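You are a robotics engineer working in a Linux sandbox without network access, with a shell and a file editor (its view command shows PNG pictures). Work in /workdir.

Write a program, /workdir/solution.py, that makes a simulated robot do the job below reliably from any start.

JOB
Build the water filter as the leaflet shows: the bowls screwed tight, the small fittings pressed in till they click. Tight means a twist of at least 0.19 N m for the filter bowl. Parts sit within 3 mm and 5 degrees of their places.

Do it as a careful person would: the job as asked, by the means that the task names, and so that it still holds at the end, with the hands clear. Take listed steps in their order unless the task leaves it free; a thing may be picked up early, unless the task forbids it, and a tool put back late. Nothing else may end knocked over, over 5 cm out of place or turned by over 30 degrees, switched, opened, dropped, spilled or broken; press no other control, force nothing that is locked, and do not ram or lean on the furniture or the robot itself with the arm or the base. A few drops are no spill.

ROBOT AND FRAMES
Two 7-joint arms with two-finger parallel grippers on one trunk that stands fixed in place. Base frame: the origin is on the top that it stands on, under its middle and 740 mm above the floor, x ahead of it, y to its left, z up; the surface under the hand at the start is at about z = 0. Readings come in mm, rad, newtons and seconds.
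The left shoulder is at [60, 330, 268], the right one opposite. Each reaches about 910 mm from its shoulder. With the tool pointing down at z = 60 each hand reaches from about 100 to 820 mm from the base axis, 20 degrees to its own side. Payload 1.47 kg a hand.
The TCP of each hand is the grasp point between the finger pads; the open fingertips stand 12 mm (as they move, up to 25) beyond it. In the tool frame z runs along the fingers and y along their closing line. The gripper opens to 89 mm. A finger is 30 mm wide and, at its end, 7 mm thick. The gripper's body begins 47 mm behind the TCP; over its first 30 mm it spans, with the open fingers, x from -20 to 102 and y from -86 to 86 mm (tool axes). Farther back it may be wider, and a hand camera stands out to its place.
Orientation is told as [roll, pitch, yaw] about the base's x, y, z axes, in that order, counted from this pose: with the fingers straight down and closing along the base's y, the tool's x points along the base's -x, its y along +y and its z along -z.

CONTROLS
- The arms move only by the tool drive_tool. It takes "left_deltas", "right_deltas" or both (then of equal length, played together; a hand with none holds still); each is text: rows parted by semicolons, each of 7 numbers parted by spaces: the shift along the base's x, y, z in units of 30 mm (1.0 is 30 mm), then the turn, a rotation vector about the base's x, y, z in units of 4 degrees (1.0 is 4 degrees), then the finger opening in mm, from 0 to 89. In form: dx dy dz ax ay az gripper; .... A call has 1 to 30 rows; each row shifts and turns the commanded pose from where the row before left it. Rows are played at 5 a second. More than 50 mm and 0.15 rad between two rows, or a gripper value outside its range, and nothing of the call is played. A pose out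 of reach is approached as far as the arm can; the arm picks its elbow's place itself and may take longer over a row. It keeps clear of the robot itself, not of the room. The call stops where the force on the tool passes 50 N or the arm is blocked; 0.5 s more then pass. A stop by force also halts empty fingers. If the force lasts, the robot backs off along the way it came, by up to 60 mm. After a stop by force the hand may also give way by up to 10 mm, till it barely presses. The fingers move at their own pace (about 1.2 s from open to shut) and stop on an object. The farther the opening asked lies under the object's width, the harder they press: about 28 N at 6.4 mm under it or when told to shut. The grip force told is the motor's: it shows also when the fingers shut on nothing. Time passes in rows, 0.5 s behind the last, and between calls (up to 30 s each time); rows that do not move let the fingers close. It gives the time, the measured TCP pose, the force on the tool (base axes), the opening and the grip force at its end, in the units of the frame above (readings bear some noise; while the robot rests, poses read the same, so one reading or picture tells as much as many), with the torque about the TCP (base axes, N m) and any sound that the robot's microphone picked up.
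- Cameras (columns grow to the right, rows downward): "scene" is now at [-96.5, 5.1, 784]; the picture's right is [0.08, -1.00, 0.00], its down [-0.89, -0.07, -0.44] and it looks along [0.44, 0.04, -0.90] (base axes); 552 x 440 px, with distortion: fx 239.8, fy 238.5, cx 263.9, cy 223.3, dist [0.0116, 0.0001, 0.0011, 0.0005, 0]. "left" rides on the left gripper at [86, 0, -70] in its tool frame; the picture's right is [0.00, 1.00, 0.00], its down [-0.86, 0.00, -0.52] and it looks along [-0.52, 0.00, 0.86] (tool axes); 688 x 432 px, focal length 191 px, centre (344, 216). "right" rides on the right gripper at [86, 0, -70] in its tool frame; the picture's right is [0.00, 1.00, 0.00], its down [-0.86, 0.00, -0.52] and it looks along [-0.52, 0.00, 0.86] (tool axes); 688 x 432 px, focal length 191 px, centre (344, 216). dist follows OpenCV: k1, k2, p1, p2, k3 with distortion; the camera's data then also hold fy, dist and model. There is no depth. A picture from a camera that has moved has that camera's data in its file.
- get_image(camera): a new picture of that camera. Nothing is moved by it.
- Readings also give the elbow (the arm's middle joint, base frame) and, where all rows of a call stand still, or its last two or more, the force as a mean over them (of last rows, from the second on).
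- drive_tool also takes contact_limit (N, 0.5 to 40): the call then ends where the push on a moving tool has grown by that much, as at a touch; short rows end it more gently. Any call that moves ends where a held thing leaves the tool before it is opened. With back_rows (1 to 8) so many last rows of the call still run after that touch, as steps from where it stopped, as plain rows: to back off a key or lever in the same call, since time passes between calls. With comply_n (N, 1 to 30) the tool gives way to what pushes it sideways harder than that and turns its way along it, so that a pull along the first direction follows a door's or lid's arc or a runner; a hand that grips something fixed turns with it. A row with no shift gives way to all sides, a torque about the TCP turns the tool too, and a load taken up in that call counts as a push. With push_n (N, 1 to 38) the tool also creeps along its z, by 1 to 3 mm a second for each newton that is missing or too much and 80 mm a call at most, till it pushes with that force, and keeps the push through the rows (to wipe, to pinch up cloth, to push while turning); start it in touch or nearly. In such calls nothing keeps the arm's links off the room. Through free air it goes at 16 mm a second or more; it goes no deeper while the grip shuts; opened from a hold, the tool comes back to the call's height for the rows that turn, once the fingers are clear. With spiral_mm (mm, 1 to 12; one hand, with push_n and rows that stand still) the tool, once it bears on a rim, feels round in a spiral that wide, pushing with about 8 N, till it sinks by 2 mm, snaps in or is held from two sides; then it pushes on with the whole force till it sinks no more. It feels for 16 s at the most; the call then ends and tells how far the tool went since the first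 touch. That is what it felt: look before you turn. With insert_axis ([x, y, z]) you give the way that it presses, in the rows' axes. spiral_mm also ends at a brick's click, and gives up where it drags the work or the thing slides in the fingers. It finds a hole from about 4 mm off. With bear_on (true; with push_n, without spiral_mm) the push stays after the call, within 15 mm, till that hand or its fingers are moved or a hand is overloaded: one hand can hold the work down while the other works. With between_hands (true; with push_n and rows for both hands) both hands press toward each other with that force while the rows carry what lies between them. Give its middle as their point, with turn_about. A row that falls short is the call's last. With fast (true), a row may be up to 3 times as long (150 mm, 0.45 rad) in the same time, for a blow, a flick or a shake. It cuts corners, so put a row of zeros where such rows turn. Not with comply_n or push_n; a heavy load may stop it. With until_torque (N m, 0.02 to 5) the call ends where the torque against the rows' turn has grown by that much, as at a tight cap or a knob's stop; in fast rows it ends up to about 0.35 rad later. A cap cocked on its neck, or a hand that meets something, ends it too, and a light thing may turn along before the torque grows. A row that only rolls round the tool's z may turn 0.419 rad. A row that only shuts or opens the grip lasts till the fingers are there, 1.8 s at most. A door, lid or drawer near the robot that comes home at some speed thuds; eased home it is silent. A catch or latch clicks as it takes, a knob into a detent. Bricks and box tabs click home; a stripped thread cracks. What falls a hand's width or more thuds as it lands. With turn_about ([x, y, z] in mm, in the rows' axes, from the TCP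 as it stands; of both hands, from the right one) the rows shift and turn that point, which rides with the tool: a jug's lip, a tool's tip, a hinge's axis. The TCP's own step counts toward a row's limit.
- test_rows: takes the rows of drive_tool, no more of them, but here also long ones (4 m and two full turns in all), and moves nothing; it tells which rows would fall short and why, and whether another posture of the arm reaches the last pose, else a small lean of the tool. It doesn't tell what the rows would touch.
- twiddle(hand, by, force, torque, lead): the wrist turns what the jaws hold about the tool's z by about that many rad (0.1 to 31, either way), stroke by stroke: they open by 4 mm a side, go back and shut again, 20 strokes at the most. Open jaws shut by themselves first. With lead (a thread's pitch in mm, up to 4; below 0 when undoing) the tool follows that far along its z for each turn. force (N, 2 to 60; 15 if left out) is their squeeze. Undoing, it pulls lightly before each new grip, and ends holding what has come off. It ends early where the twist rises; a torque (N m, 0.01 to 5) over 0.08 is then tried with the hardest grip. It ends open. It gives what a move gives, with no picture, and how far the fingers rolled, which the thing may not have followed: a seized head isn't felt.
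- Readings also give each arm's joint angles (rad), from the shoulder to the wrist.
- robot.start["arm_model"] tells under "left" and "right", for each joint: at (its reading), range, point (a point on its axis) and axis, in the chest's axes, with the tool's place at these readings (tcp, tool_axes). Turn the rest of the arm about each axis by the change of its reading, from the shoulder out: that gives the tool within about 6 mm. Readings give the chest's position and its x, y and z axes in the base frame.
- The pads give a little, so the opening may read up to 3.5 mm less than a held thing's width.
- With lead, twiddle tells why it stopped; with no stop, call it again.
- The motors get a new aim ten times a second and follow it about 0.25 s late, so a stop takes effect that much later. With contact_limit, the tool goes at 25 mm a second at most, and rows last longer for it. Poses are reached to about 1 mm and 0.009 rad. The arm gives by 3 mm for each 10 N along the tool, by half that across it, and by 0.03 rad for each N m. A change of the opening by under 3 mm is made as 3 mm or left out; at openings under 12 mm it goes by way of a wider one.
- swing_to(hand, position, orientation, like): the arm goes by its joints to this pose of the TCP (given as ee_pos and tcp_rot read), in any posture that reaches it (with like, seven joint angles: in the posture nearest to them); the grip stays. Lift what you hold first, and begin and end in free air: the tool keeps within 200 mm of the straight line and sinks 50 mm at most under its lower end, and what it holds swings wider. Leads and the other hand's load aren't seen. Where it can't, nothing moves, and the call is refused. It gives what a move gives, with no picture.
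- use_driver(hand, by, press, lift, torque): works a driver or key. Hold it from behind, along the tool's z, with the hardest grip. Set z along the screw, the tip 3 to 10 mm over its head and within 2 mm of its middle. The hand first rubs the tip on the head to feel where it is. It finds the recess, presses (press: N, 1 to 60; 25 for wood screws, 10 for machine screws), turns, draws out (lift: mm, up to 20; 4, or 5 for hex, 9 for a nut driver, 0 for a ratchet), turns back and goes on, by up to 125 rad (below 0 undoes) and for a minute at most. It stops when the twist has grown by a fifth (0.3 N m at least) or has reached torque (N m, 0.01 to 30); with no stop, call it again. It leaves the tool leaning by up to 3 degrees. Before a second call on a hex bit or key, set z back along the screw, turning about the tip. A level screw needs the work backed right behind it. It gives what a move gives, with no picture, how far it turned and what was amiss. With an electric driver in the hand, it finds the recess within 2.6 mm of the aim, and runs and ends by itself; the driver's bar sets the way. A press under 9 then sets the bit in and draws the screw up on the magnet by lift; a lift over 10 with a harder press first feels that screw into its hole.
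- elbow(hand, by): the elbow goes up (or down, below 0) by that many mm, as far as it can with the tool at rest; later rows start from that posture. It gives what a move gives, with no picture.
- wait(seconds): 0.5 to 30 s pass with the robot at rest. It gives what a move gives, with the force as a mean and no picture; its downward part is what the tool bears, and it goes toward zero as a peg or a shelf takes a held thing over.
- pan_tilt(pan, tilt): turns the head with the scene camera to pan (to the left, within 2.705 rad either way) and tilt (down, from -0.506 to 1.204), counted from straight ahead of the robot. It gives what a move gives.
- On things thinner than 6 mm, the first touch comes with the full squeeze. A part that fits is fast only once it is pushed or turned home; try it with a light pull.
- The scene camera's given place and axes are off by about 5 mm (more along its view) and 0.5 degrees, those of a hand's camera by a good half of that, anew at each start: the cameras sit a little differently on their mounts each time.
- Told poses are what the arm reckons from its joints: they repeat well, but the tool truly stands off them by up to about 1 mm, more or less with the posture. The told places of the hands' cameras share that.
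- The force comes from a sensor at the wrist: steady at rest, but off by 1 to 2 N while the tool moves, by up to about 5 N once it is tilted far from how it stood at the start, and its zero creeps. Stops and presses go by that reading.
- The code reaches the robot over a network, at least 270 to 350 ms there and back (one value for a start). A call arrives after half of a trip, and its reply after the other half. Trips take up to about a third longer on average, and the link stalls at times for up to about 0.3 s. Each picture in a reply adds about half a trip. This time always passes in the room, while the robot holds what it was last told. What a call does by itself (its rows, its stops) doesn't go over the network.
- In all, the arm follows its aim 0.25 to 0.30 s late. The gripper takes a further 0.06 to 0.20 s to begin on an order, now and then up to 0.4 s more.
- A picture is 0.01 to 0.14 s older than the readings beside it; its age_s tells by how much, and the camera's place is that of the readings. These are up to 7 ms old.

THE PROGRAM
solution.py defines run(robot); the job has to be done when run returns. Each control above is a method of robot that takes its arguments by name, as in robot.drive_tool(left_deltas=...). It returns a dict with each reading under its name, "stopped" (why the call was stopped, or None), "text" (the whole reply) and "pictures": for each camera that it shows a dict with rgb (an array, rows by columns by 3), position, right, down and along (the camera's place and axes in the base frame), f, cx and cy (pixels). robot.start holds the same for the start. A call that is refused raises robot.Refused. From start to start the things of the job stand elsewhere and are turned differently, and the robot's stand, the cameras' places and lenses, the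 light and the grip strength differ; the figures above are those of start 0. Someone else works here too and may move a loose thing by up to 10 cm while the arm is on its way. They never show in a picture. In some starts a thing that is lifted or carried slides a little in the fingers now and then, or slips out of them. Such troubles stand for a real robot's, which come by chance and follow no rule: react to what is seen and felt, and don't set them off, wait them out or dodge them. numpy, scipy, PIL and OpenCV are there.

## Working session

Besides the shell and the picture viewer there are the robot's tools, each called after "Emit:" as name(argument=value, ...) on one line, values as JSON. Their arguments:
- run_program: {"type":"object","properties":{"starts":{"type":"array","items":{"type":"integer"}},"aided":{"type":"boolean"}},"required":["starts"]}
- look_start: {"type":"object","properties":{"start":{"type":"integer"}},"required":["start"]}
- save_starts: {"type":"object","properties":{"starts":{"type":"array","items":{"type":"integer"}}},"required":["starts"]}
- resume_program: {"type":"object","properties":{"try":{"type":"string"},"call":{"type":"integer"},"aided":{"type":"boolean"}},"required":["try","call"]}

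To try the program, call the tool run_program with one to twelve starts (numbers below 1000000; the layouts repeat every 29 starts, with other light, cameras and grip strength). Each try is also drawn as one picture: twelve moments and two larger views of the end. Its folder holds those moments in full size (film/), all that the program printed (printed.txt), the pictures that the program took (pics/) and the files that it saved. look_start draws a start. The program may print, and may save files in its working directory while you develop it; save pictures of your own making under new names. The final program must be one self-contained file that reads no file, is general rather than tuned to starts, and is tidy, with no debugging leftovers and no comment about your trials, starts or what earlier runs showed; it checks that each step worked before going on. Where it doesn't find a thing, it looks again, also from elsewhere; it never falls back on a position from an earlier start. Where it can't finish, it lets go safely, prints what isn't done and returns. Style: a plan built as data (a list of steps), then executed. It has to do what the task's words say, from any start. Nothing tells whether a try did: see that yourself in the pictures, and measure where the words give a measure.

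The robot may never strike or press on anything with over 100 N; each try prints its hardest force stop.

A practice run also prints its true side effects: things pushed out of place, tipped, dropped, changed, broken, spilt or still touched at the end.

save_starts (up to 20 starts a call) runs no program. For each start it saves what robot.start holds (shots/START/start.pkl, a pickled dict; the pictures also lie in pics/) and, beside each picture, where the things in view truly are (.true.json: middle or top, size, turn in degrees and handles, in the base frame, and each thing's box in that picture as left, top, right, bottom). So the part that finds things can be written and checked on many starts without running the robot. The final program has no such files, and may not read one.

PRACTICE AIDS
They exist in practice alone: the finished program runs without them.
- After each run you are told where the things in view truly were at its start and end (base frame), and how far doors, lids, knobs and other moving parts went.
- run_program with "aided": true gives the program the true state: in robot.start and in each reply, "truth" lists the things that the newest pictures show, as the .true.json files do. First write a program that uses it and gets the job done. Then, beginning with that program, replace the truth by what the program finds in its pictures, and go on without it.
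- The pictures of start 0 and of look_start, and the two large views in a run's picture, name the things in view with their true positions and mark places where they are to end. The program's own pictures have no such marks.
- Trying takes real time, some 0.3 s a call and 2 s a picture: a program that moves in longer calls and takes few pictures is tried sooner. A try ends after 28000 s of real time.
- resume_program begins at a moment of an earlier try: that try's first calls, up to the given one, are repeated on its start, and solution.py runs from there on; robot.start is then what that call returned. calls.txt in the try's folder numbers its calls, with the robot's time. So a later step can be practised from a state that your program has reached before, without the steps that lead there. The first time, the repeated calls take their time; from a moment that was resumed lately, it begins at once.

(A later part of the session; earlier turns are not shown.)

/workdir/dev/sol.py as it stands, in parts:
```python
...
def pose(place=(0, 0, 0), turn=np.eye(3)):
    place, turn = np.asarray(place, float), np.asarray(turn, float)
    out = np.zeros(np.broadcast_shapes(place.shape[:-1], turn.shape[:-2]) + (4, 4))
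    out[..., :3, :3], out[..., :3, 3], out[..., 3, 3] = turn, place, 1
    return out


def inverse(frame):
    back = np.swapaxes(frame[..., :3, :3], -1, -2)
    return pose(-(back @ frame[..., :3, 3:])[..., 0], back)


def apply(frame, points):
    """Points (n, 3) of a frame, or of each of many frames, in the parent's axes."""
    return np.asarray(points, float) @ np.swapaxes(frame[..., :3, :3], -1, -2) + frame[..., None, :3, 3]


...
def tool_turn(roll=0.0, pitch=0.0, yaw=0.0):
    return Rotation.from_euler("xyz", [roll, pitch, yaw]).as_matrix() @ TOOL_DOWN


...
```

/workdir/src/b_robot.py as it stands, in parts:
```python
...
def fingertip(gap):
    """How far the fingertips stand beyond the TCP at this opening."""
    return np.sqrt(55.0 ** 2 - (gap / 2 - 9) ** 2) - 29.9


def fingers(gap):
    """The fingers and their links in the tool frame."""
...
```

Emit:
run_program(starts=[0,1,3,4,6,7,12,13,18,19,21,22], aided=true)

```text
start 0: the program ran to its end; ended at 71 s after 37 calls; force stops 0; side effects: none; picture: runs/012_start0/film.png
truly, at the start (base frame, mm): white cartridge middle [126.0, -136.0, 17.0], turned -93.0 degrees; black cartridge middle [423.0, 385.0, 44.0], turned -19.0 degrees; orange cartridge middle [97.0, -211.0, 18.0], turned 145.0 degrees; filter bowl middle [339.0, 279.0, 36.0], turned 94.0 degrees; filter bowl middle [358.0, -55.0, 57.0], turned -90.0 degrees; filter bowl middle [497.0, -126.0, 29.0], turned 26.0 degrees; filter spout middle [403.0, 23.0, 76.0], turned 0.0 degrees; inlet elbow middle [269.0, 379.0, 16.0], turned 19.0 degrees; flush stopper middle [458.0, 449.0, 9.0], turned 102.0 degrees; flow knob middle [359.0, 95.0, 19.0], turned 31.0 degrees; water filter leaflet middle [592.0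, 144.0, 133.0], turned -92.0 degrees; beige work board middle [308.0, 135.0, 12.0], turned -90.0 degrees; filter base middle [246.0, 135.0, 39.0], turned -90.0 degrees
truly, at the end (base frame, mm): white cartridge middle [126.0, -136.0, 17.0], turned -93.0 degrees; black cartridge middle [423.0, 385.0, 44.0], turned -19.0 degrees; orange cartridge middle [97.0, -211.0, 18.0], turned 145.0 degrees; filter bowl middle [339.0, 279.0, 36.0], turned 94.0 degrees; filter bowl middle [358.0, -55.0, 57.0], turned -90.0 degrees; filter bowl middle [497.0, -126.0, 29.0], turned 26.0 degrees; filter spout middle [403.0, 23.0, 76.0], turned 0.0 degrees; inlet elbow middle [269.0, 379.0, 16.0], turned 19.0 degrees; flush stopper middle [458.0, 449.0, 9.0], turned 102.0 degrees; flow knob middle [359.0, 95.0, 19.0], turned 31.0 degrees
time 71.2 cpu 1.942110231

start 1: the program ran to its end; ended at 73 s after 36 calls; force stops 0; side effects: none; picture: runs/012_start1/film.png
truly, at the start (base frame, mm): white cartridge middle [250.0, -222.0, 44.0], turned -140.0 degrees; black cartridge middle [220.0, 240.0, 44.0], turned -48.0 degrees; orange cartridge middle [170.0, -350.0, 17.0], turned 170.0 degrees; filter bowl middle [403.0, 224.0, 36.0], turned -132.0 degrees; filter bowl middle [358.0, -155.0, 57.0], turned -90.0 degrees; filter bowl middle [306.0, -293.0, 36.0], turned -90.0 degrees; filter spout middle [403.0, -77.0, 76.0], turned 0.0 degrees; inlet elbow middle [323.0, 296.0, 16.0], turned 146.0 degrees; flush stopper middle [308.0, 364.0, 17.0], turned -166.0 degrees; flow knob middle [350.0, -22.0, 19.0], turned 144.0 degrees; filter base middle [246.0, 35.0, 39.0], turned -90.0 degrees; beige work board middle [308.0, 35.0, 12.0], turned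 -90.0 degrees; water filter leaflet middle [567.0, 134.0, 133.0], turned -88.0 degrees
truly, at the end (base frame, mm): white cartridge middle [250.0, -222.0, 44.0], turned -140.0 degrees; black cartridge middle [220.0, 240.0, 44.0], turned -48.0 degrees; orange cartridge middle [170.0, -350.0, 17.0], turned 170.0 degrees; filter bowl middle [403.0, 224.0, 36.0], turned -132.0 degrees; filter bowl middle [358.0, -155.0, 57.0], turned -90.0 degrees; filter bowl middle [306.0, -293.0, 36.0], turned -90.0 degrees; filter spout middle [403.0, -77.0, 76.0], turned 0.0 degrees; inlet elbow middle [323.0, 296.0, 16.0], turned 146.0 degrees; flush stopper middle [308.0, 364.0, 17.0], turned -166.0 degrees; flow knob middle [350.0, -22.0, 19.0], turned 144.0 degrees
time 72.8 cpu 1.770187121

start 3: the program ran to its end; ended at 71 s after 37 calls; force stops 0; side effects: none; picture: runs/012_start3/film.png
truly, at the start (base frame, mm): white cartridge middle [135.0, -147.0, 18.0], turned 96.0 degrees; black cartridge middle [139.0, 410.0, 17.0], turned -107.0 degrees; orange cartridge middle [306.0, -179.0, 44.0], turned 136.0 degrees; filter bowl middle [406.0, 329.0, 36.0], turned -28.0 degrees; filter bowl middle [404.0, -77.0, 36.0], turned 140.0 degrees; filter bowl middle [421.0, -191.0, 37.0], turned -90.0 degrees; filter spout middle [403.0, 23.0, 76.0], turned 0.0 degrees; inlet elbow middle [251.0, 379.0, 16.0], turned 31.0 degrees; flush stopper middle [123.0, 494.0, 10.0], turned 149.0 degrees; flow knob middle [343.0, 53.0, 19.0], turned 90.0 degrees; filter base middle [246.0, 135.0, 39.0], turned -90.0 degrees; beige work board middle [308.0, 135.0, 12.0], turned -90.0 degrees; water filter leaflet middle [595.0, 71.0, 133.0], turned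 -88.0 degrees
truly, at the end (base frame, mm): white cartridge middle [135.0, -147.0, 18.0], turned 96.0 degrees; black cartridge middle [139.0, 410.0, 17.0], turned -107.0 degrees; orange cartridge middle [306.0, -179.0, 44.0], turned 136.0 degrees; filter bowl middle [406.0, 329.0, 36.0], turned -28.0 degrees; filter bowl middle [404.0, -77.0, 36.0], turned 140.0 degrees; filter bowl middle [421.0, -191.0, 37.0], turned -90.0 degrees; filter spout middle [403.0, 23.0, 76.0], turned 0.0 degrees; inlet elbow middle [251.0, 379.0, 16.0], turned 31.0 degrees; flush stopper middle [123.0, 494.0, 10.0], turned 149.0 degrees; flow knob middle [343.0, 53.0, 19.0], turned 90.0 degrees
time 71.3 cpu 1.757391273

start 4: the program ran to its end; ended at 72 s after 35 calls; force stops 0; side effects: none; picture: runs/012_start4/film.png
truly, at the start (base frame, mm): white cartridge middle [127.0, -158.0, 17.0], turned -97.0 degrees; black cartridge middle [187.0, 308.0, 44.0], turned 179.0 degrees; orange cartridge middle [226.0, -277.0, 44.0], turned -170.0 degrees; filter bowl middle [354.0, 255.0, 36.0], turned 12.0 degrees; filter bowl middle [346.0, 98.0, 36.0], turned -83.0 degrees; filter bowl middle [344.0, -276.0, 36.0], turned -90.0 degrees; filter spout middle [403.0, -77.0, 76.0], turned 0.0 degrees; inlet elbow middle [451.0, 319.0, 13.0], turned -30.0 degrees; flush stopper middle [340.0, 359.0, 18.0], turned 60.0 degrees; flow knob middle [428.0, 33.0, 19.0], turned 82.0 degrees; water filter leaflet middle [586.0, 17.0, 133.0], turned -86.0 degrees; beige work board middle [308.0, 35.0, 12.0], turned -90.0 degrees; filter base middle [246.0, 35.0, 39.0], turned -90.0 degrees
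truly, at the end (base frame, mm): white cartridge middle [127.0, -158.0, 17.0], turned -97.0 degrees; black cartridge middle [187.0, 308.0, 44.0], turned 179.0 degrees; orange cartridge middle [226.0, -277.0, 44.0], turned -170.0 degrees; filter bowl middle [354.0, 255.0, 36.0], turned 12.0 degrees; filter bowl middle [346.0, 98.0, 36.0], turned -83.0 degrees; filter bowl middle [344.0, -276.0, 36.0], turned -90.0 degrees; filter spout middle [403.0, -77.0, 76.0], turned 0.0 degrees; inlet elbow middle [451.0, 319.0, 13.0], turned -30.0 degrees; flush stopper middle [340.0, 359.0, 18.0], turned 60.0 degrees; flow knob middle [428.0, 33.0, 19.0], turned 82.0 degrees
time 71.6 cpu 2.02616024

start 6: the program ran to its end; ended at 74 s after 37 calls; force stops 0; side effects: none; picture: runs/012_start6/film.png
truly, at the start (base frame, mm): white cartridge middle [124.0, -127.0, 17.0], turned -86.0 degrees; black cartridge middle [198.0, 317.0, 44.0], turned 47.0 degrees; orange cartridge middle [229.0, -300.0, 17.0], turned -3.0 degrees; filter bowl middle [405.0, 90.0, 36.0], turned 0.0 degrees; filter bowl middle [380.0, 182.0, 36.0], turned -116.0 degrees; filter bowl middle [290.0, -295.0, 31.0], turned 30.0 degrees; filter spout middle [403.0, -27.0, 76.0], turned 0.0 degrees; inlet elbow middle [460.0, 324.0, 8.0], turned 159.0 degrees; flush stopper middle [402.0, 374.0, 18.0], turned -123.0 degrees; flow knob middle [327.0, -47.0, 19.0], turned -21.0 degrees; water filter leaflet middle [553.0, 85.0, 133.0], turned -90.0 degrees; filter base middle [246.0, 85.0, 39.0], turned -90.0 degrees; beige work board middle [308.0, 85.0, 12.0], turned -90.0 degrees
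truly, at the end (base frame, mm): white cartridge middle [124.0, -127.0, 17.0], turned -86.0 degrees; black cartridge middle [198.0, 317.0, 44.0], turned 47.0 degrees; orange cartridge middle [229.0, -300.0, 17.0], turned -3.0 degrees; filter bowl middle [405.0, 90.0, 36.0], turned 0.0 degrees; filter bowl middle [380.0, 182.0, 36.0], turned -116.0 degrees; filter bowl middle [290.0, -295.0, 31.0], turned 30.0 degrees; filter spout middle [403.0, -27.0, 76.0], turned 0.0 degrees; inlet elbow middle [460.0, 324.0, 8.0], turned 159.0 degrees; flush stopper middle [402.0, 374.0, 18.0], turned -123.0 degrees; flow knob middle [327.0, -47.0, 19.0], turned -21.0 degrees
time 74.1 cpu 1.886137751

start 7: the program ran to its end; ended at 75 s after 37 calls; force stops 0; side effects: none; picture: runs/012_start7/film.png
truly, at the start (base frame, mm): white cartridge middle [127.0, 21.0, 17.0], turned -98.0 degrees; black cartridge middle [318.0, 358.0, 44.0], turned -158.0 degrees; orange cartridge middle [270.0, -309.0, 17.0], turned 3.0 degrees; filter bowl middle [358.0, 275.0, 57.0], turned -90.0 degrees; filter bowl middle [358.0, -105.0, 57.0], turned -90.0 degrees; filter bowl middle [378.0, -242.0, 37.0], turned -90.0 degrees; filter spout middle [403.0, -27.0, 76.0], turned 0.0 degrees; inlet elbow middle [433.0, 330.0, 16.0], turned 74.0 degrees; flush stopper middle [311.0, 402.0, 18.0], turned -119.0 degrees; flow knob middle [327.0, 154.0, 19.0], turned -36.0 degrees; water filter leaflet middle [585.0, 128.0, 133.0], turned -93.0 degrees; beige work board middle [308.0, 85.0, 12.0], turned -90.0 degrees; filter base middle [246.0, 85.0, 39.0], turned -90.0 degrees
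truly, at the end (base frame, mm): white cartridge middle [127.0, 21.0, 17.0], turned -98.0 degrees; black cartridge middle [318.0, 358.0, 44.0], turned -158.0 degrees; orange cartridge middle [270.0, -309.0, 17.0], turned 3.0 degrees; filter bowl middle [358.0, 275.0, 57.0], turned -90.0 degrees; filter bowl middle [358.0, -105.0, 57.0], turned -90.0 degrees; filter bowl middle [378.0, -242.0, 37.0], turned -90.0 degrees; filter spout middle [403.0, -27.0, 76.0], turned 0.0 degrees; inlet elbow middle [433.0, 330.0, 16.0], turned 74.0 degrees; flush stopper middle [311.0, 402.0, 18.0], turned -119.0 degrees; flow knob middle [327.0, 154.0, 19.0], turned -36.0 degrees
time 74.4 cpu 1.816483708

start 12: the program ran to its end; ended at 68 s after 36 calls; force stops 0; side effects: none; picture: runs/012_start12/film.png
truly, at the start (base frame, mm): white cartridge middle [133.0, -241.0, 44.0], turned 111.0 degrees; black cartridge middle [290.0, 241.0, 44.0], turned 87.0 degrees; orange cartridge middle [383.0, -313.0, 44.0], turned 117.0 degrees; filter bowl middle [353.0, 132.0, 36.0], turned 66.0 degrees; filter bowl middle [308.0, -205.0, 57.0], turned -90.0 degrees; filter bowl middle [296.0, -328.0, 36.0], turned -90.0 degrees; filter spout middle [353.0, -127.0, 76.0], turned 0.0 degrees; inlet elbow middle [136.0, 189.0, 16.0], turned -155.0 degrees; flush stopper middle [287.0, 286.0, 18.0], turned -24.0 degrees; flow knob middle [343.0, 39.0, 19.0], turned -102.0 degrees; water filter leaflet middle [547.0, -28.0, 133.0], turned -91.0 degrees; beige work board middle [258.0, -15.0, 12.0], turned -90.0 degrees; filter base middle [196.0, -15.0, 39.0], turned -90.0 degrees
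truly, at the end (base frame, mm): white cartridge middle [133.0, -241.0, 44.0], turned 111.0 degrees; black cartridge middle [290.0, 241.0, 44.0], turned 87.0 degrees; orange cartridge middle [383.0, -313.0, 44.0], turned 117.0 degrees; filter bowl middle [353.0, 132.0, 36.0], turned 66.0 degrees; filter bowl middle [308.0, -205.0, 57.0], turned -90.0 degrees; filter bowl middle [296.0, -328.0, 36.0], turned -90.0 degrees; filter spout middle [353.0, -127.0, 76.0], turned 0.0 degrees; inlet elbow middle [136.0, 189.0, 16.0], turned -155.0 degrees; flush stopper middle [287.0, 286.0, 18.0], turned -24.0 degrees; flow knob middle [343.0, 39.0, 19.0], turned -102.0 degrees
time 67.7 cpu 1.746066558

start 13: the program ran to its end; ended at 72 s after 36 calls; force stops 0; side effects: none; picture: runs/012_start13/film.png
truly, at the start (base frame, mm): white cartridge middle [129.0, 109.0, 17.0], turned 172.0 degrees; black cartridge middle [185.0, 349.0, 44.0], turned 0.0 degrees; orange cartridge middle [240.0, -228.0, 44.0], turned -146.0 degrees; filter bowl middle [362.0, 246.0, 36.0], turned 44.0 degrees; filter bowl middle [390.0, 103.0, 36.0], turned -76.0 degrees; filter bowl middle [407.0, -220.0, 36.0], turned 0.0 degrees; filter spout middle [403.0, -27.0, 76.0], turned 0.0 degrees; inlet elbow middle [452.0, 329.0, 11.0], turned 0.0 degrees; flush stopper middle [307.0, 382.0, 18.0], turned 95.0 degrees; flow knob middle [273.0, 294.0, 19.0], turned 166.0 degrees; water filter leaflet middle [556.0, 69.0, 133.0], turned -91.0 degrees; filter base middle [246.0, 85.0, 39.0], turned -90.0 degrees; beige work board middle [308.0, 85.0, 12.0], turned -90.0 degrees
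truly, at the end (base frame, mm): white cartridge middle [129.0, 109.0, 17.0], turned 172.0 degrees; black cartridge middle [185.0, 349.0, 44.0], turned 0.0 degrees; orange cartridge middle [240.0, -228.0, 44.0], turned -146.0 degrees; filter bowl middle [362.0, 246.0, 36.0], turned 44.0 degrees; filter bowl middle [390.0, 103.0, 36.0], turned -76.0 degrees; filter bowl middle [407.0, -220.0, 36.0], turned 0.0 degrees; filter spout middle [403.0, -27.0, 76.0], turned 0.0 degrees; inlet elbow middle [452.0, 329.0, 11.0], turned 0.0 degrees; flush stopper middle [307.0, 382.0, 18.0], turned 95.0 degrees; flow knob middle [273.0, 294.0, 19.0], turned 166.0 degrees
time 71.9 cpu 1.849959965

start 18: the program ran to its end; ended at 75 s after 37 calls; force stops 0; side effects: none; picture: runs/012_start18/film.png
truly, at the start (base frame, mm): white cartridge middle [290.0, -217.0, 44.0], turned 168.0 degrees; black cartridge middle [347.0, 266.0, 44.0], turned -30.0 degrees; orange cartridge middle [212.0, -342.0, 17.0], turned -87.0 degrees; filter bowl middle [403.0, 38.0, 36.0], turned -1.0 degrees; filter bowl middle [348.0, -112.0, 36.0], turned -177.0 degrees; filter bowl middle [381.0, -253.0, 36.0], turned -90.0 degrees; filter spout middle [403.0, -77.0, 76.0], turned 0.0 degrees; inlet elbow middle [424.0, 315.0, 16.0], turned -84.0 degrees; flush stopper middle [350.0, 383.0, 16.0], turned 92.0 degrees; flow knob middle [326.0, 189.0, 19.0], turned -117.0 degrees; filter base middle [246.0, 35.0, 39.0], turned -90.0 degrees; beige work board middle [308.0, 35.0, 12.0], turned -90.0 degrees; water filter leaflet middle [581.0, 124.0, 133.0], turned -86.0 degrees
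truly, at the end (base frame, mm): white cartridge middle [290.0, -217.0, 44.0], turned 168.0 degrees; black cartridge middle [347.0, 266.0, 44.0], turned -30.0 degrees; orange cartridge middle [212.0, -342.0, 17.0], turned -87.0 degrees; filter bowl middle [403.0, 38.0, 36.0], turned -1.0 degrees; filter bowl middle [348.0, -112.0, 36.0], turned -177.0 degrees; filter bowl middle [381.0, -253.0, 36.0], turned -90.0 degrees; filter spout middle [403.0, -77.0, 76.0], turned 0.0 degrees; inlet elbow middle [424.0, 315.0, 16.0], turned -84.0 degrees; flush stopper middle [350.0, 383.0, 16.0], turned 92.0 degrees; flow knob middle [326.0, 189.0, 19.0], turned -117.0 degrees
time 74.9 cpu 1.617719547

start 19: the program ran to its end; ended at 70 s after 37 calls; force stops 0; side effects: none; picture: runs/012_start19/film.png
truly, at the start (base frame, mm): white cartridge middle [130.0, -218.0, 17.0], turned 81.0 degrees; black cartridge middle [456.0, 303.0, 36.0], turned -93.0 degrees; orange cartridge middle [264.0, -351.0, 17.0], turned -164.0 degrees; filter bowl middle [344.0, 182.0, 36.0], turned -104.0 degrees; filter bowl middle [398.0, -165.0, 36.0], turned -19.0 degrees; filter bowl middle [322.0, -340.0, 31.0], turned -146.0 degrees; filter spout middle [403.0, -77.0, 76.0], turned 0.0 degrees; inlet elbow middle [383.0, 269.0, 16.0], turned -166.0 degrees; flush stopper middle [368.0, 345.0, 17.0], turned -120.0 degrees; flow knob middle [333.0, 22.0, 19.0], turned 28.0 degrees; water filter leaflet middle [566.0, 42.0, 133.0], turned -87.0 degrees; filter base middle [246.0, 35.0, 39.0], turned -90.0 degrees; beige work board middle [308.0, 35.0, 12.0], turned -90.0 degrees
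truly, at the end (base frame, mm): white cartridge middle [130.0, -218.0, 17.0], turned 81.0 degrees; black cartridge middle [456.0, 303.0, 36.0], turned -93.0 degrees; orange cartridge middle [264.0, -351.0, 17.0], turned -164.0 degrees; filter bowl middle [344.0, 182.0, 36.0], turned -104.0 degrees; filter bowl middle [398.0, -165.0, 36.0], turned -19.0 degrees; filter bowl middle [322.0, -340.0, 31.0], turned -146.0 degrees; filter spout middle [403.0, -77.0, 76.0], turned 0.0 degrees; inlet elbow middle [383.0, 269.0, 16.0], turned -166.0 degrees; flush stopper middle [368.0, 345.0, 17.0], turned -120.0 degrees; flow knob middle [333.0, 22.0, 19.0], turned 28.0 degrees
time 69.7 cpu 2.227291906

start 21: the program ran to its end; ended at 70 s after 36 calls; force stops 0; side effects: none; picture: runs/012_start21/film.png
truly, at the start (base frame, mm): white cartridge middle [446.0, -276.0, 17.0], turned 90.0 degrees; black cartridge middle [129.0, 187.0, 44.0], turned 47.0 degrees; orange cartridge middle [347.0, -325.0, 44.0], turned 89.0 degrees; filter bowl middle [295.0, -62.0, 36.0], turned -108.0 degrees; filter bowl middle [308.0, -205.0, 57.0], turned -90.0 degrees; filter bowl middle [283.0, -361.0, 34.0], turned -31.0 degrees; filter spout middle [353.0, -127.0, 76.0], turned 0.0 degrees; inlet elbow middle [153.0, 262.0, 16.0], turned 94.0 degrees; flush stopper middle [306.0, 336.0, 16.0], turned 123.0 degrees; flow knob middle [373.0, 71.0, 19.0], turned 83.0 degrees; water filter leaflet middle [544.0, 51.0, 133.0], turned -82.0 degrees; filter base middle [196.0, -15.0, 39.0], turned -90.0 degrees; beige work board middle [258.0, -15.0, 12.0], turned -90.0 degrees
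truly, at the end (base frame, mm): white cartridge middle [446.0, -276.0, 17.0], turned 90.0 degrees; black cartridge middle [129.0, 187.0, 44.0], turned 47.0 degrees; orange cartridge middle [347.0, -325.0, 44.0], turned 89.0 degrees; filter bowl middle [295.0, -62.0, 36.0], turned -108.0 degrees; filter bowl middle [308.0, -205.0, 57.0], turned -90.0 degrees; filter bowl middle [283.0, -361.0, 34.0], turned -31.0 degrees; filter spout middle [353.0, -127.0, 76.0], turned 0.0 degrees; inlet elbow middle [153.0, 262.0, 16.0], turned 94.0 degrees; flush stopper middle [306.0, 336.0, 16.0], turned 123.0 degrees; flow knob middle [373.0, 71.0, 19.0], turned 83.0 degrees
time 70.3 cpu 2.032637979

start 22: the program ran to its end; ended at 72 s after 37 calls; force stops 0; side effects: none; picture: runs/012_start22/film.png
truly, at the start (base frame, mm): white cartridge middle [75.0, -98.0, 17.0], turned 0.0 degrees; black cartridge middle [274.0, 214.0, 44.0], turned -5.0 degrees; orange cartridge middle [240.0, -337.0, 44.0], turned 173.0 degrees; filter bowl middle [346.0, 138.0, 36.0], turned 145.0 degrees; filter bowl middle [307.0, 55.0, 36.0], turned -94.0 degrees; filter bowl middle [176.0, -301.0, 36.0], turned -90.0 degrees; filter spout middle [353.0, -127.0, 76.0], turned 0.0 degrees; inlet elbow middle [308.0, 260.0, 30.0], turned -90.0 degrees; flush stopper middle [322.0, 376.0, 10.0], turned 91.0 degrees; flow knob middle [291.0, -134.0, 19.0], turned -118.0 degrees; water filter leaflet middle [532.0, 35.0, 133.0], turned -83.0 degrees; beige work board middle [258.0, -15.0, 12.0], turned -90.0 degrees; filter base middle [196.0, -15.0, 39.0], turned -90.0 degrees
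truly, at the end (base frame, mm): white cartridge middle [75.0, -98.0, 17.0], turned 0.0 degrees; black cartridge middle [274.0, 214.0, 44.0], turned -5.0 degrees; orange cartridge middle [240.0, -337.0, 44.0], turned 173.0 degrees; filter bowl middle [346.0, 138.0, 36.0], turned 145.0 degrees; filter bowl middle [307.0, 55.0, 36.0], turned -94.0 degrees; filter bowl middle [176.0, -301.0, 36.0], turned -90.0 degrees; filter spout middle [353.0, -127.0, 76.0], turned 0.0 degrees; inlet elbow middle [308.0, 260.0, 30.0], turned -90.0 degrees; flush stopper middle [322.0, 376.0, 10.0], turned 91.0 degrees; flow knob middle [291.0, -134.0, 19.0], turned -118.0 degrees
time 72.0 cpu 1.982268898
```

```bash
cd /workdir
python - <<'E'
from PIL import Image
import numpy as np
items=[('runs/004_start0/st.png',(244,40,444,240)),('runs/004_start0/el2.png',(244,40,444,240)),('runs/004_start0/kn.png',(244,40,444,240)),('runs/004_start0/K.png',(244,60,444,260)),
('runs/004_start0/W.png',(244,40,444,240)),('runs/004_start0/sp.png',(240,55,440,255)),('runs/010_start22/a.png',(244,40,444,240)),('runs/010_start22/c.png',(244,130,444,330)),
('runs/004_start0/baseL.png',(244,30,444,230)),('runs/004_start0/baseR.png',(244,30,444,230)),('runs/010_start13/c.png',(244,130,444,330)),('runs/010_start27/b.png',(244,100,444,300))]
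W=Image.new('RGB',(4*480,3*480))
for i,(f,b) in enumerate(items): W.paste(Image.open(f).crop(b).resize((480,480),Image.BICUBIC),((i%4)*480,(i//4)*480))
W.save('/tmp/m.png')
E
```

```text
(no output)
```

View /tmp/m.png

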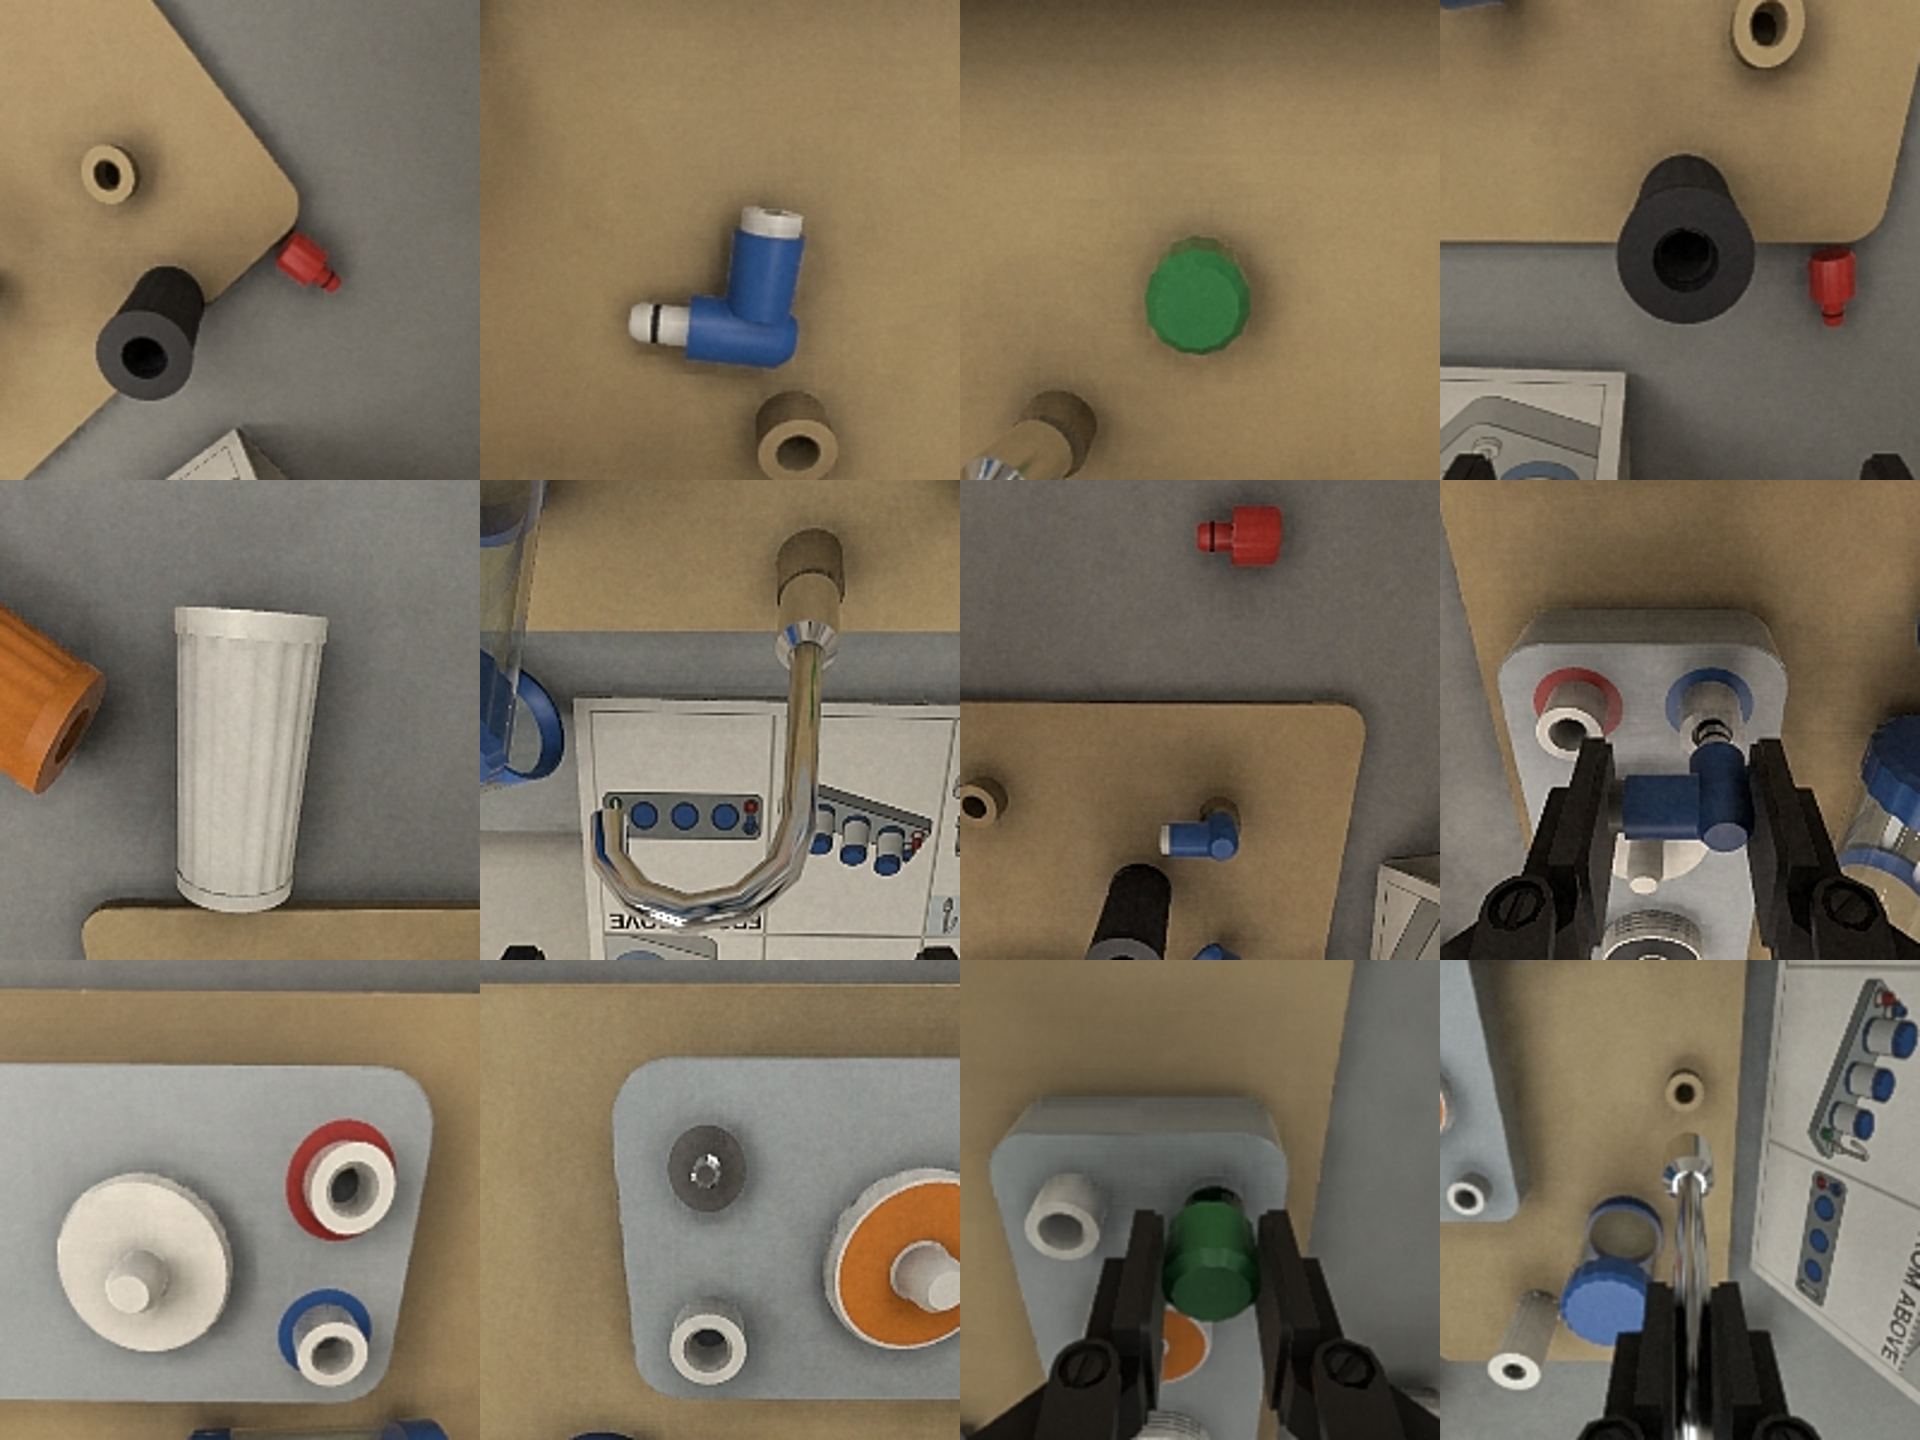

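```bash
cd /workdir/dev; cat > data.py <<'E'
from sol import *
import pickle,glob
np.set_printoptions(precision=2,suppress=True,linewidth=190)
STARTS=[0,1,3,4,6,7,12,13,18,19,21,22]
def load(s): return pickle.load(open(sorted(glob.glob(f'/workdir/runs/01[12]_start{s}/survey.pkl'))[-1],'rb'))
def cam(P): return pose(P['position'],np.column_stack([P['right'],P['down'],P['along']]))
def toolof(v): r=v['read'];h=v['hand']; return pose(r[h+'_ee_pos'],tool_turn(*r[h+'_tcp_rot']))
def truths(d):
    th={}
    for v in d['views']:
        for t in v['truth']: th[(t['name'],tuple(t['centre']))]=t
    return list(th.values())
def proj(C,pts):
    q=apply(inverse(C),np.atleast_2d(pts)); return q[:,:2]/q[:,2:]*191.2+(344,216),q[:,2]
E
python - <<'E'
from data import *
rows=[]
for s in STARTS:
    d=load(s); T=truths(d); base=np.array([t['centre'] for t in T if 'base' in t['name']][0])*[1,1,0]
    line=[]
    for v in d['views']:
        im=cv2.blur(v['P']['rgb'],(3,3)).astype(float); C=cam(v['P'])
        g=np.array([(x,y,0) for x in range(60,460,15) for y in range(-550,551,15) if abs(y)<560 and not(-90<x-base[0]<210 and abs(y-base[1])<360) and abs(y-base[1])<580])
        uv,w=proj(C,g); ok=(w>0)&(uv[:,0]>2)&(uv[:,0]<685)&(uv[:,1]>2)&(uv[:,1]<245); u=uv[ok].astype(int)
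        line.append(np.median(im[u[:,1],u[:,0]],0))
    line=np.array(line); print(s,'L',line.mean(1).round(),'r/g',(line[:,0]/line[:,1])[[0,1,2,3,4,5,6,7]],'b/g',(line[:,2]/line[:,1])[[0,1,4,5]])
o=[load(s)['views'][k]['P']['rgb'][:300] for s,k in zip(STARTS,[1,5,0,6,2,4,5,1,0,6,5,5])]
cv2.imwrite('/tmp/m.png',np.vstack([np.hstack(o[k:k+3]) for k in range(0,12,3)])[:,:,::-1])
E
```

```text
0 L [122. 130. 132. 114. 128. 119. 140. 142.] r/g [1.03 1.04 1.03 1.03 1.01 1.03 1.01 1.01] b/g [0.92 0.92 0.93 0.93]
1 L [ 99.  99. 100.  87. 131. 113. 141. 138.] r/g [1.06 1.07 1.07 1.07 1.02 1.03 1.02 1.02] b/g [0.89 0.91 0.92 0.93]
3 L [114. 139. 163. 128. 141. 136. 154. 151.] r/g [1.09 1.09 1.08 1.08 1.04 1.06 1.04 1.05] b/g [0.85 0.87 0.88 0.88]
4 L [116. 123. 104. 123. 132. 117. 145. 143.] r/g [1.03 1.02 1.04 1.03 1.02 1.04 1.02 1.02] b/g [0.91 0.92 0.92 0.92]
6 L [127. 131. 122. 119. 143. 117. 147. 162.] r/g [1.08 1.08 1.08 1.07 1.1  1.12 1.1  1.09] b/g [0.91 0.92 0.9  0.89]
7 L [102. 121. 118.  92. 125. 121. 142. 144.] r/g [1.09 1.1  1.2  1.1  1.1  1.12 1.1  1.1 ] b/g [0.87 0.88 0.88 0.88]
12 L [120. 117. 113. 129. 178. 142. 150. 175.] r/g [1.02 1.03 1.02 1.02 1.04 1.04 1.03 1.03] b/g [0.93 0.93 0.94 0.94]
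13 L [103. 108. 135. 107. 117. 110. 133. 119.] r/g [0.99 0.98 0.99 0.98 1.01 1.01 1.   1.01] b/g [0.95 0.95 0.94 0.95]
18 L [141. 147. 130. 144. 133. 120. 126. 144.] r/g [1.03 1.04 1.05 1.03 1.07 1.09 1.07 1.08] b/g [0.92 0.93 0.91 0.91]
19 L [102.  98. 102. 112. 125. 118. 135. 128.] r/g [1.03 1.02 1.03 1.02 1.03 1.05 1.04 1.04] b/g [0.93 0.92 0.93 0.92]
21 L [ 85.  73.  91.  99. 125. 110. 113. 138.] r/g [1.05 1.04 1.04 1.05 1.03 1.04 1.03 1.03] b/g [0.93 0.92 0.96 0.95]
22 L [104.  93. 107. 106. 149. 128. 146. 151.] r/g [1.06 1.06 1.06 1.06 1.05 1.08 1.05 1.05] b/g [0.92 0.9  0.93 0.91]
```

View /tmp/m.png

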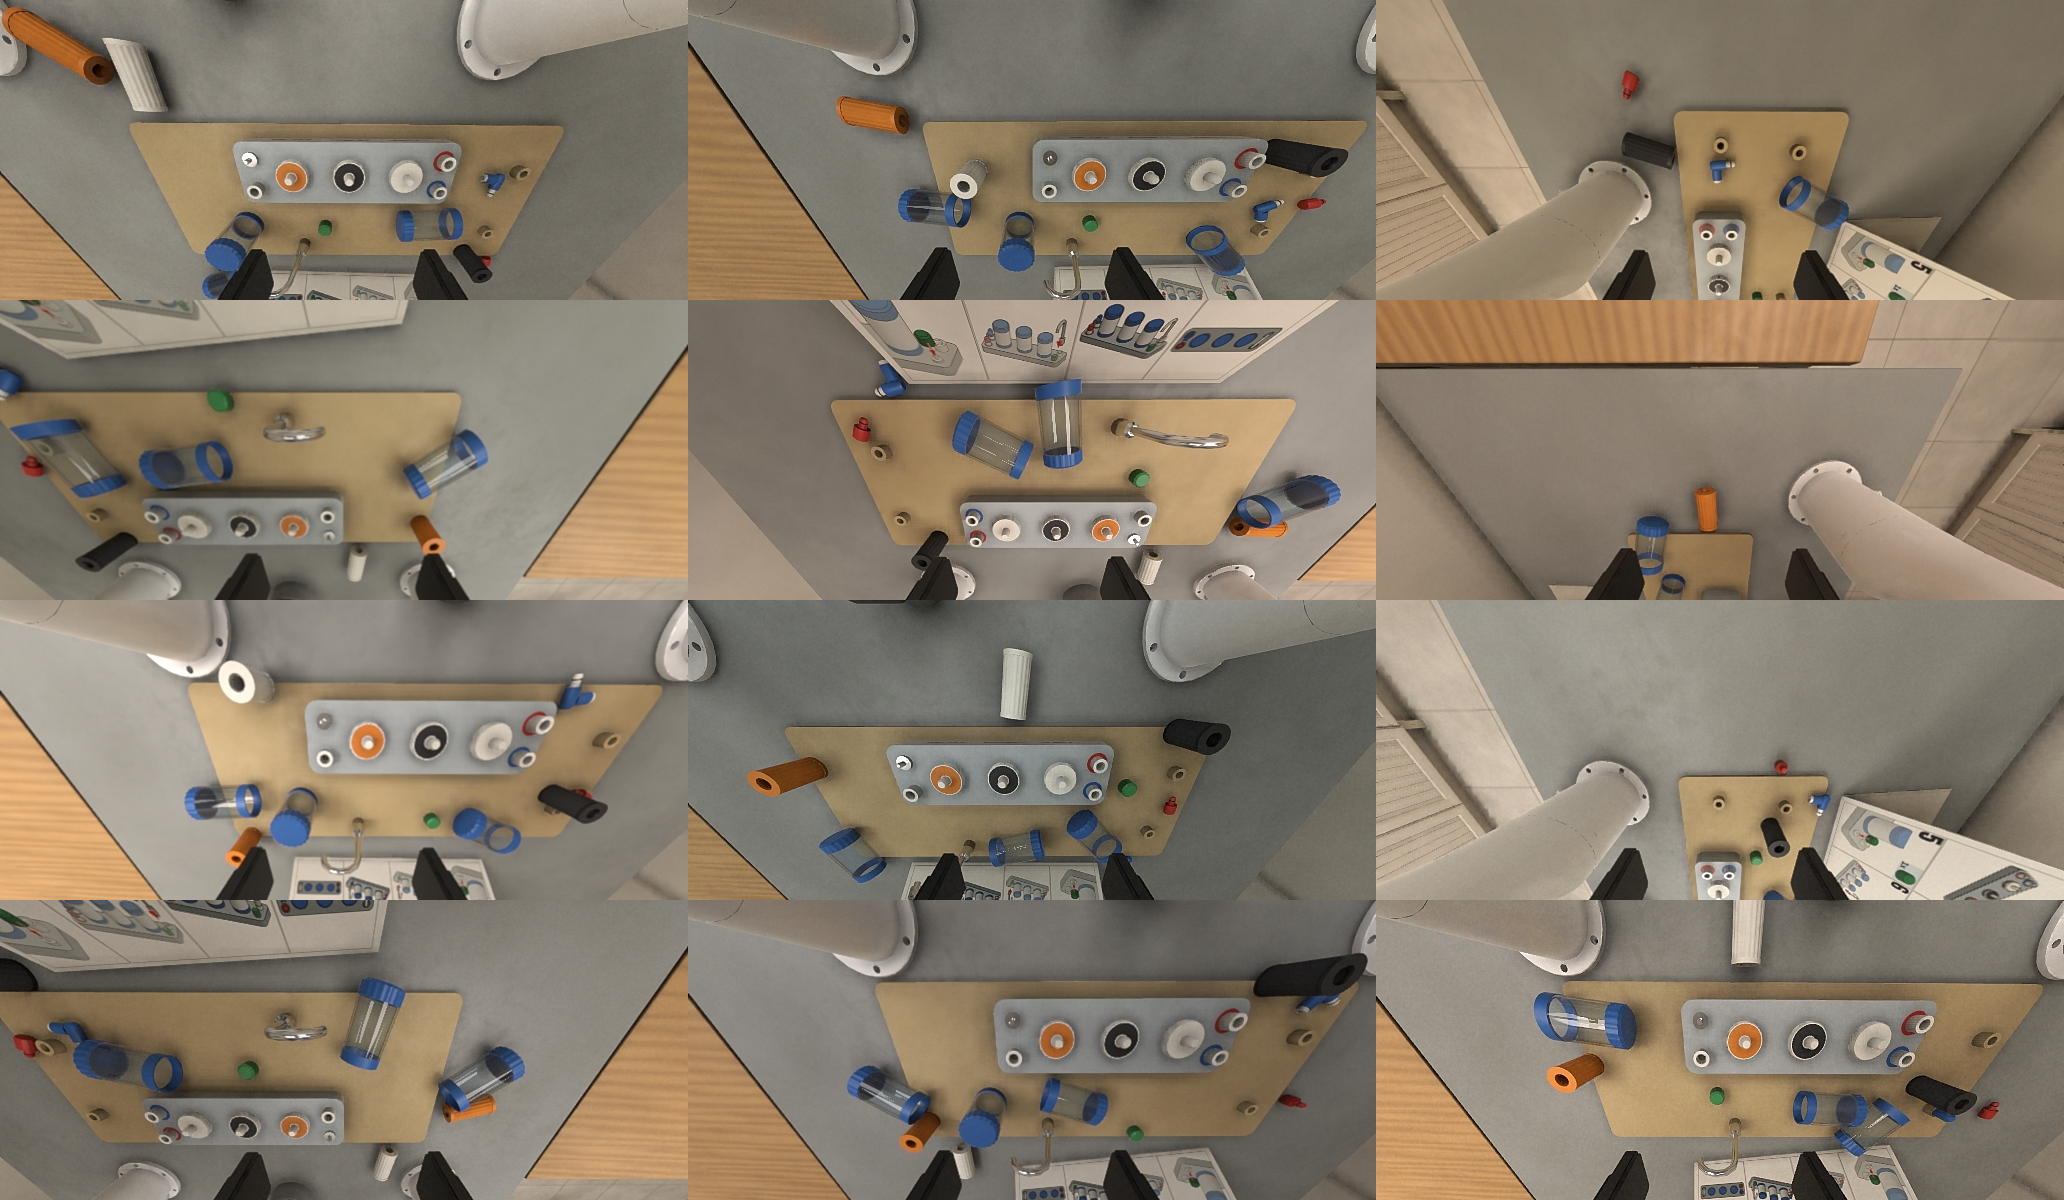

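```bash
cd /workdir/dev; python - <<'E'
from data import *
o=[]
for s,k in ((0,0),(18,4),(13,3),(22,4)):
    im=load(s)['views'][k]['P']['rgb']; im=(255*(im/255.)**.6).astype(np.uint8)
    K=6; c=cv2.resize(im[235:365,395:495],None,fx=K,fy=K,interpolation=cv2.INTER_CUBIC)
    f=fingers(89)[7:9]
    for fr,h in zip(f.frames,f.halves):
        P=np.array([[a,b,c_] for a in(-1,1) for b in(-1,1) for c_ in(-1,1)])*h
        uv,_=proj(CAMERA_MOUNT,apply(fr,P)); uv=((uv-(395,235))*K).astype(int)
        if s in (0,18):
          for i in range(8):
            for j in range(i):
                if bin(i^j).count('1')==1: cv2.line(c,tuple(uv[i]),tuple(uv[j]),(255,255,0),1)
    o.append(c)
cv2.imwrite('/tmp/m.png',np.hstack(o)[:,:,::-1])
print(fingertip(89))
E
```

```text
12.108927622589938
```

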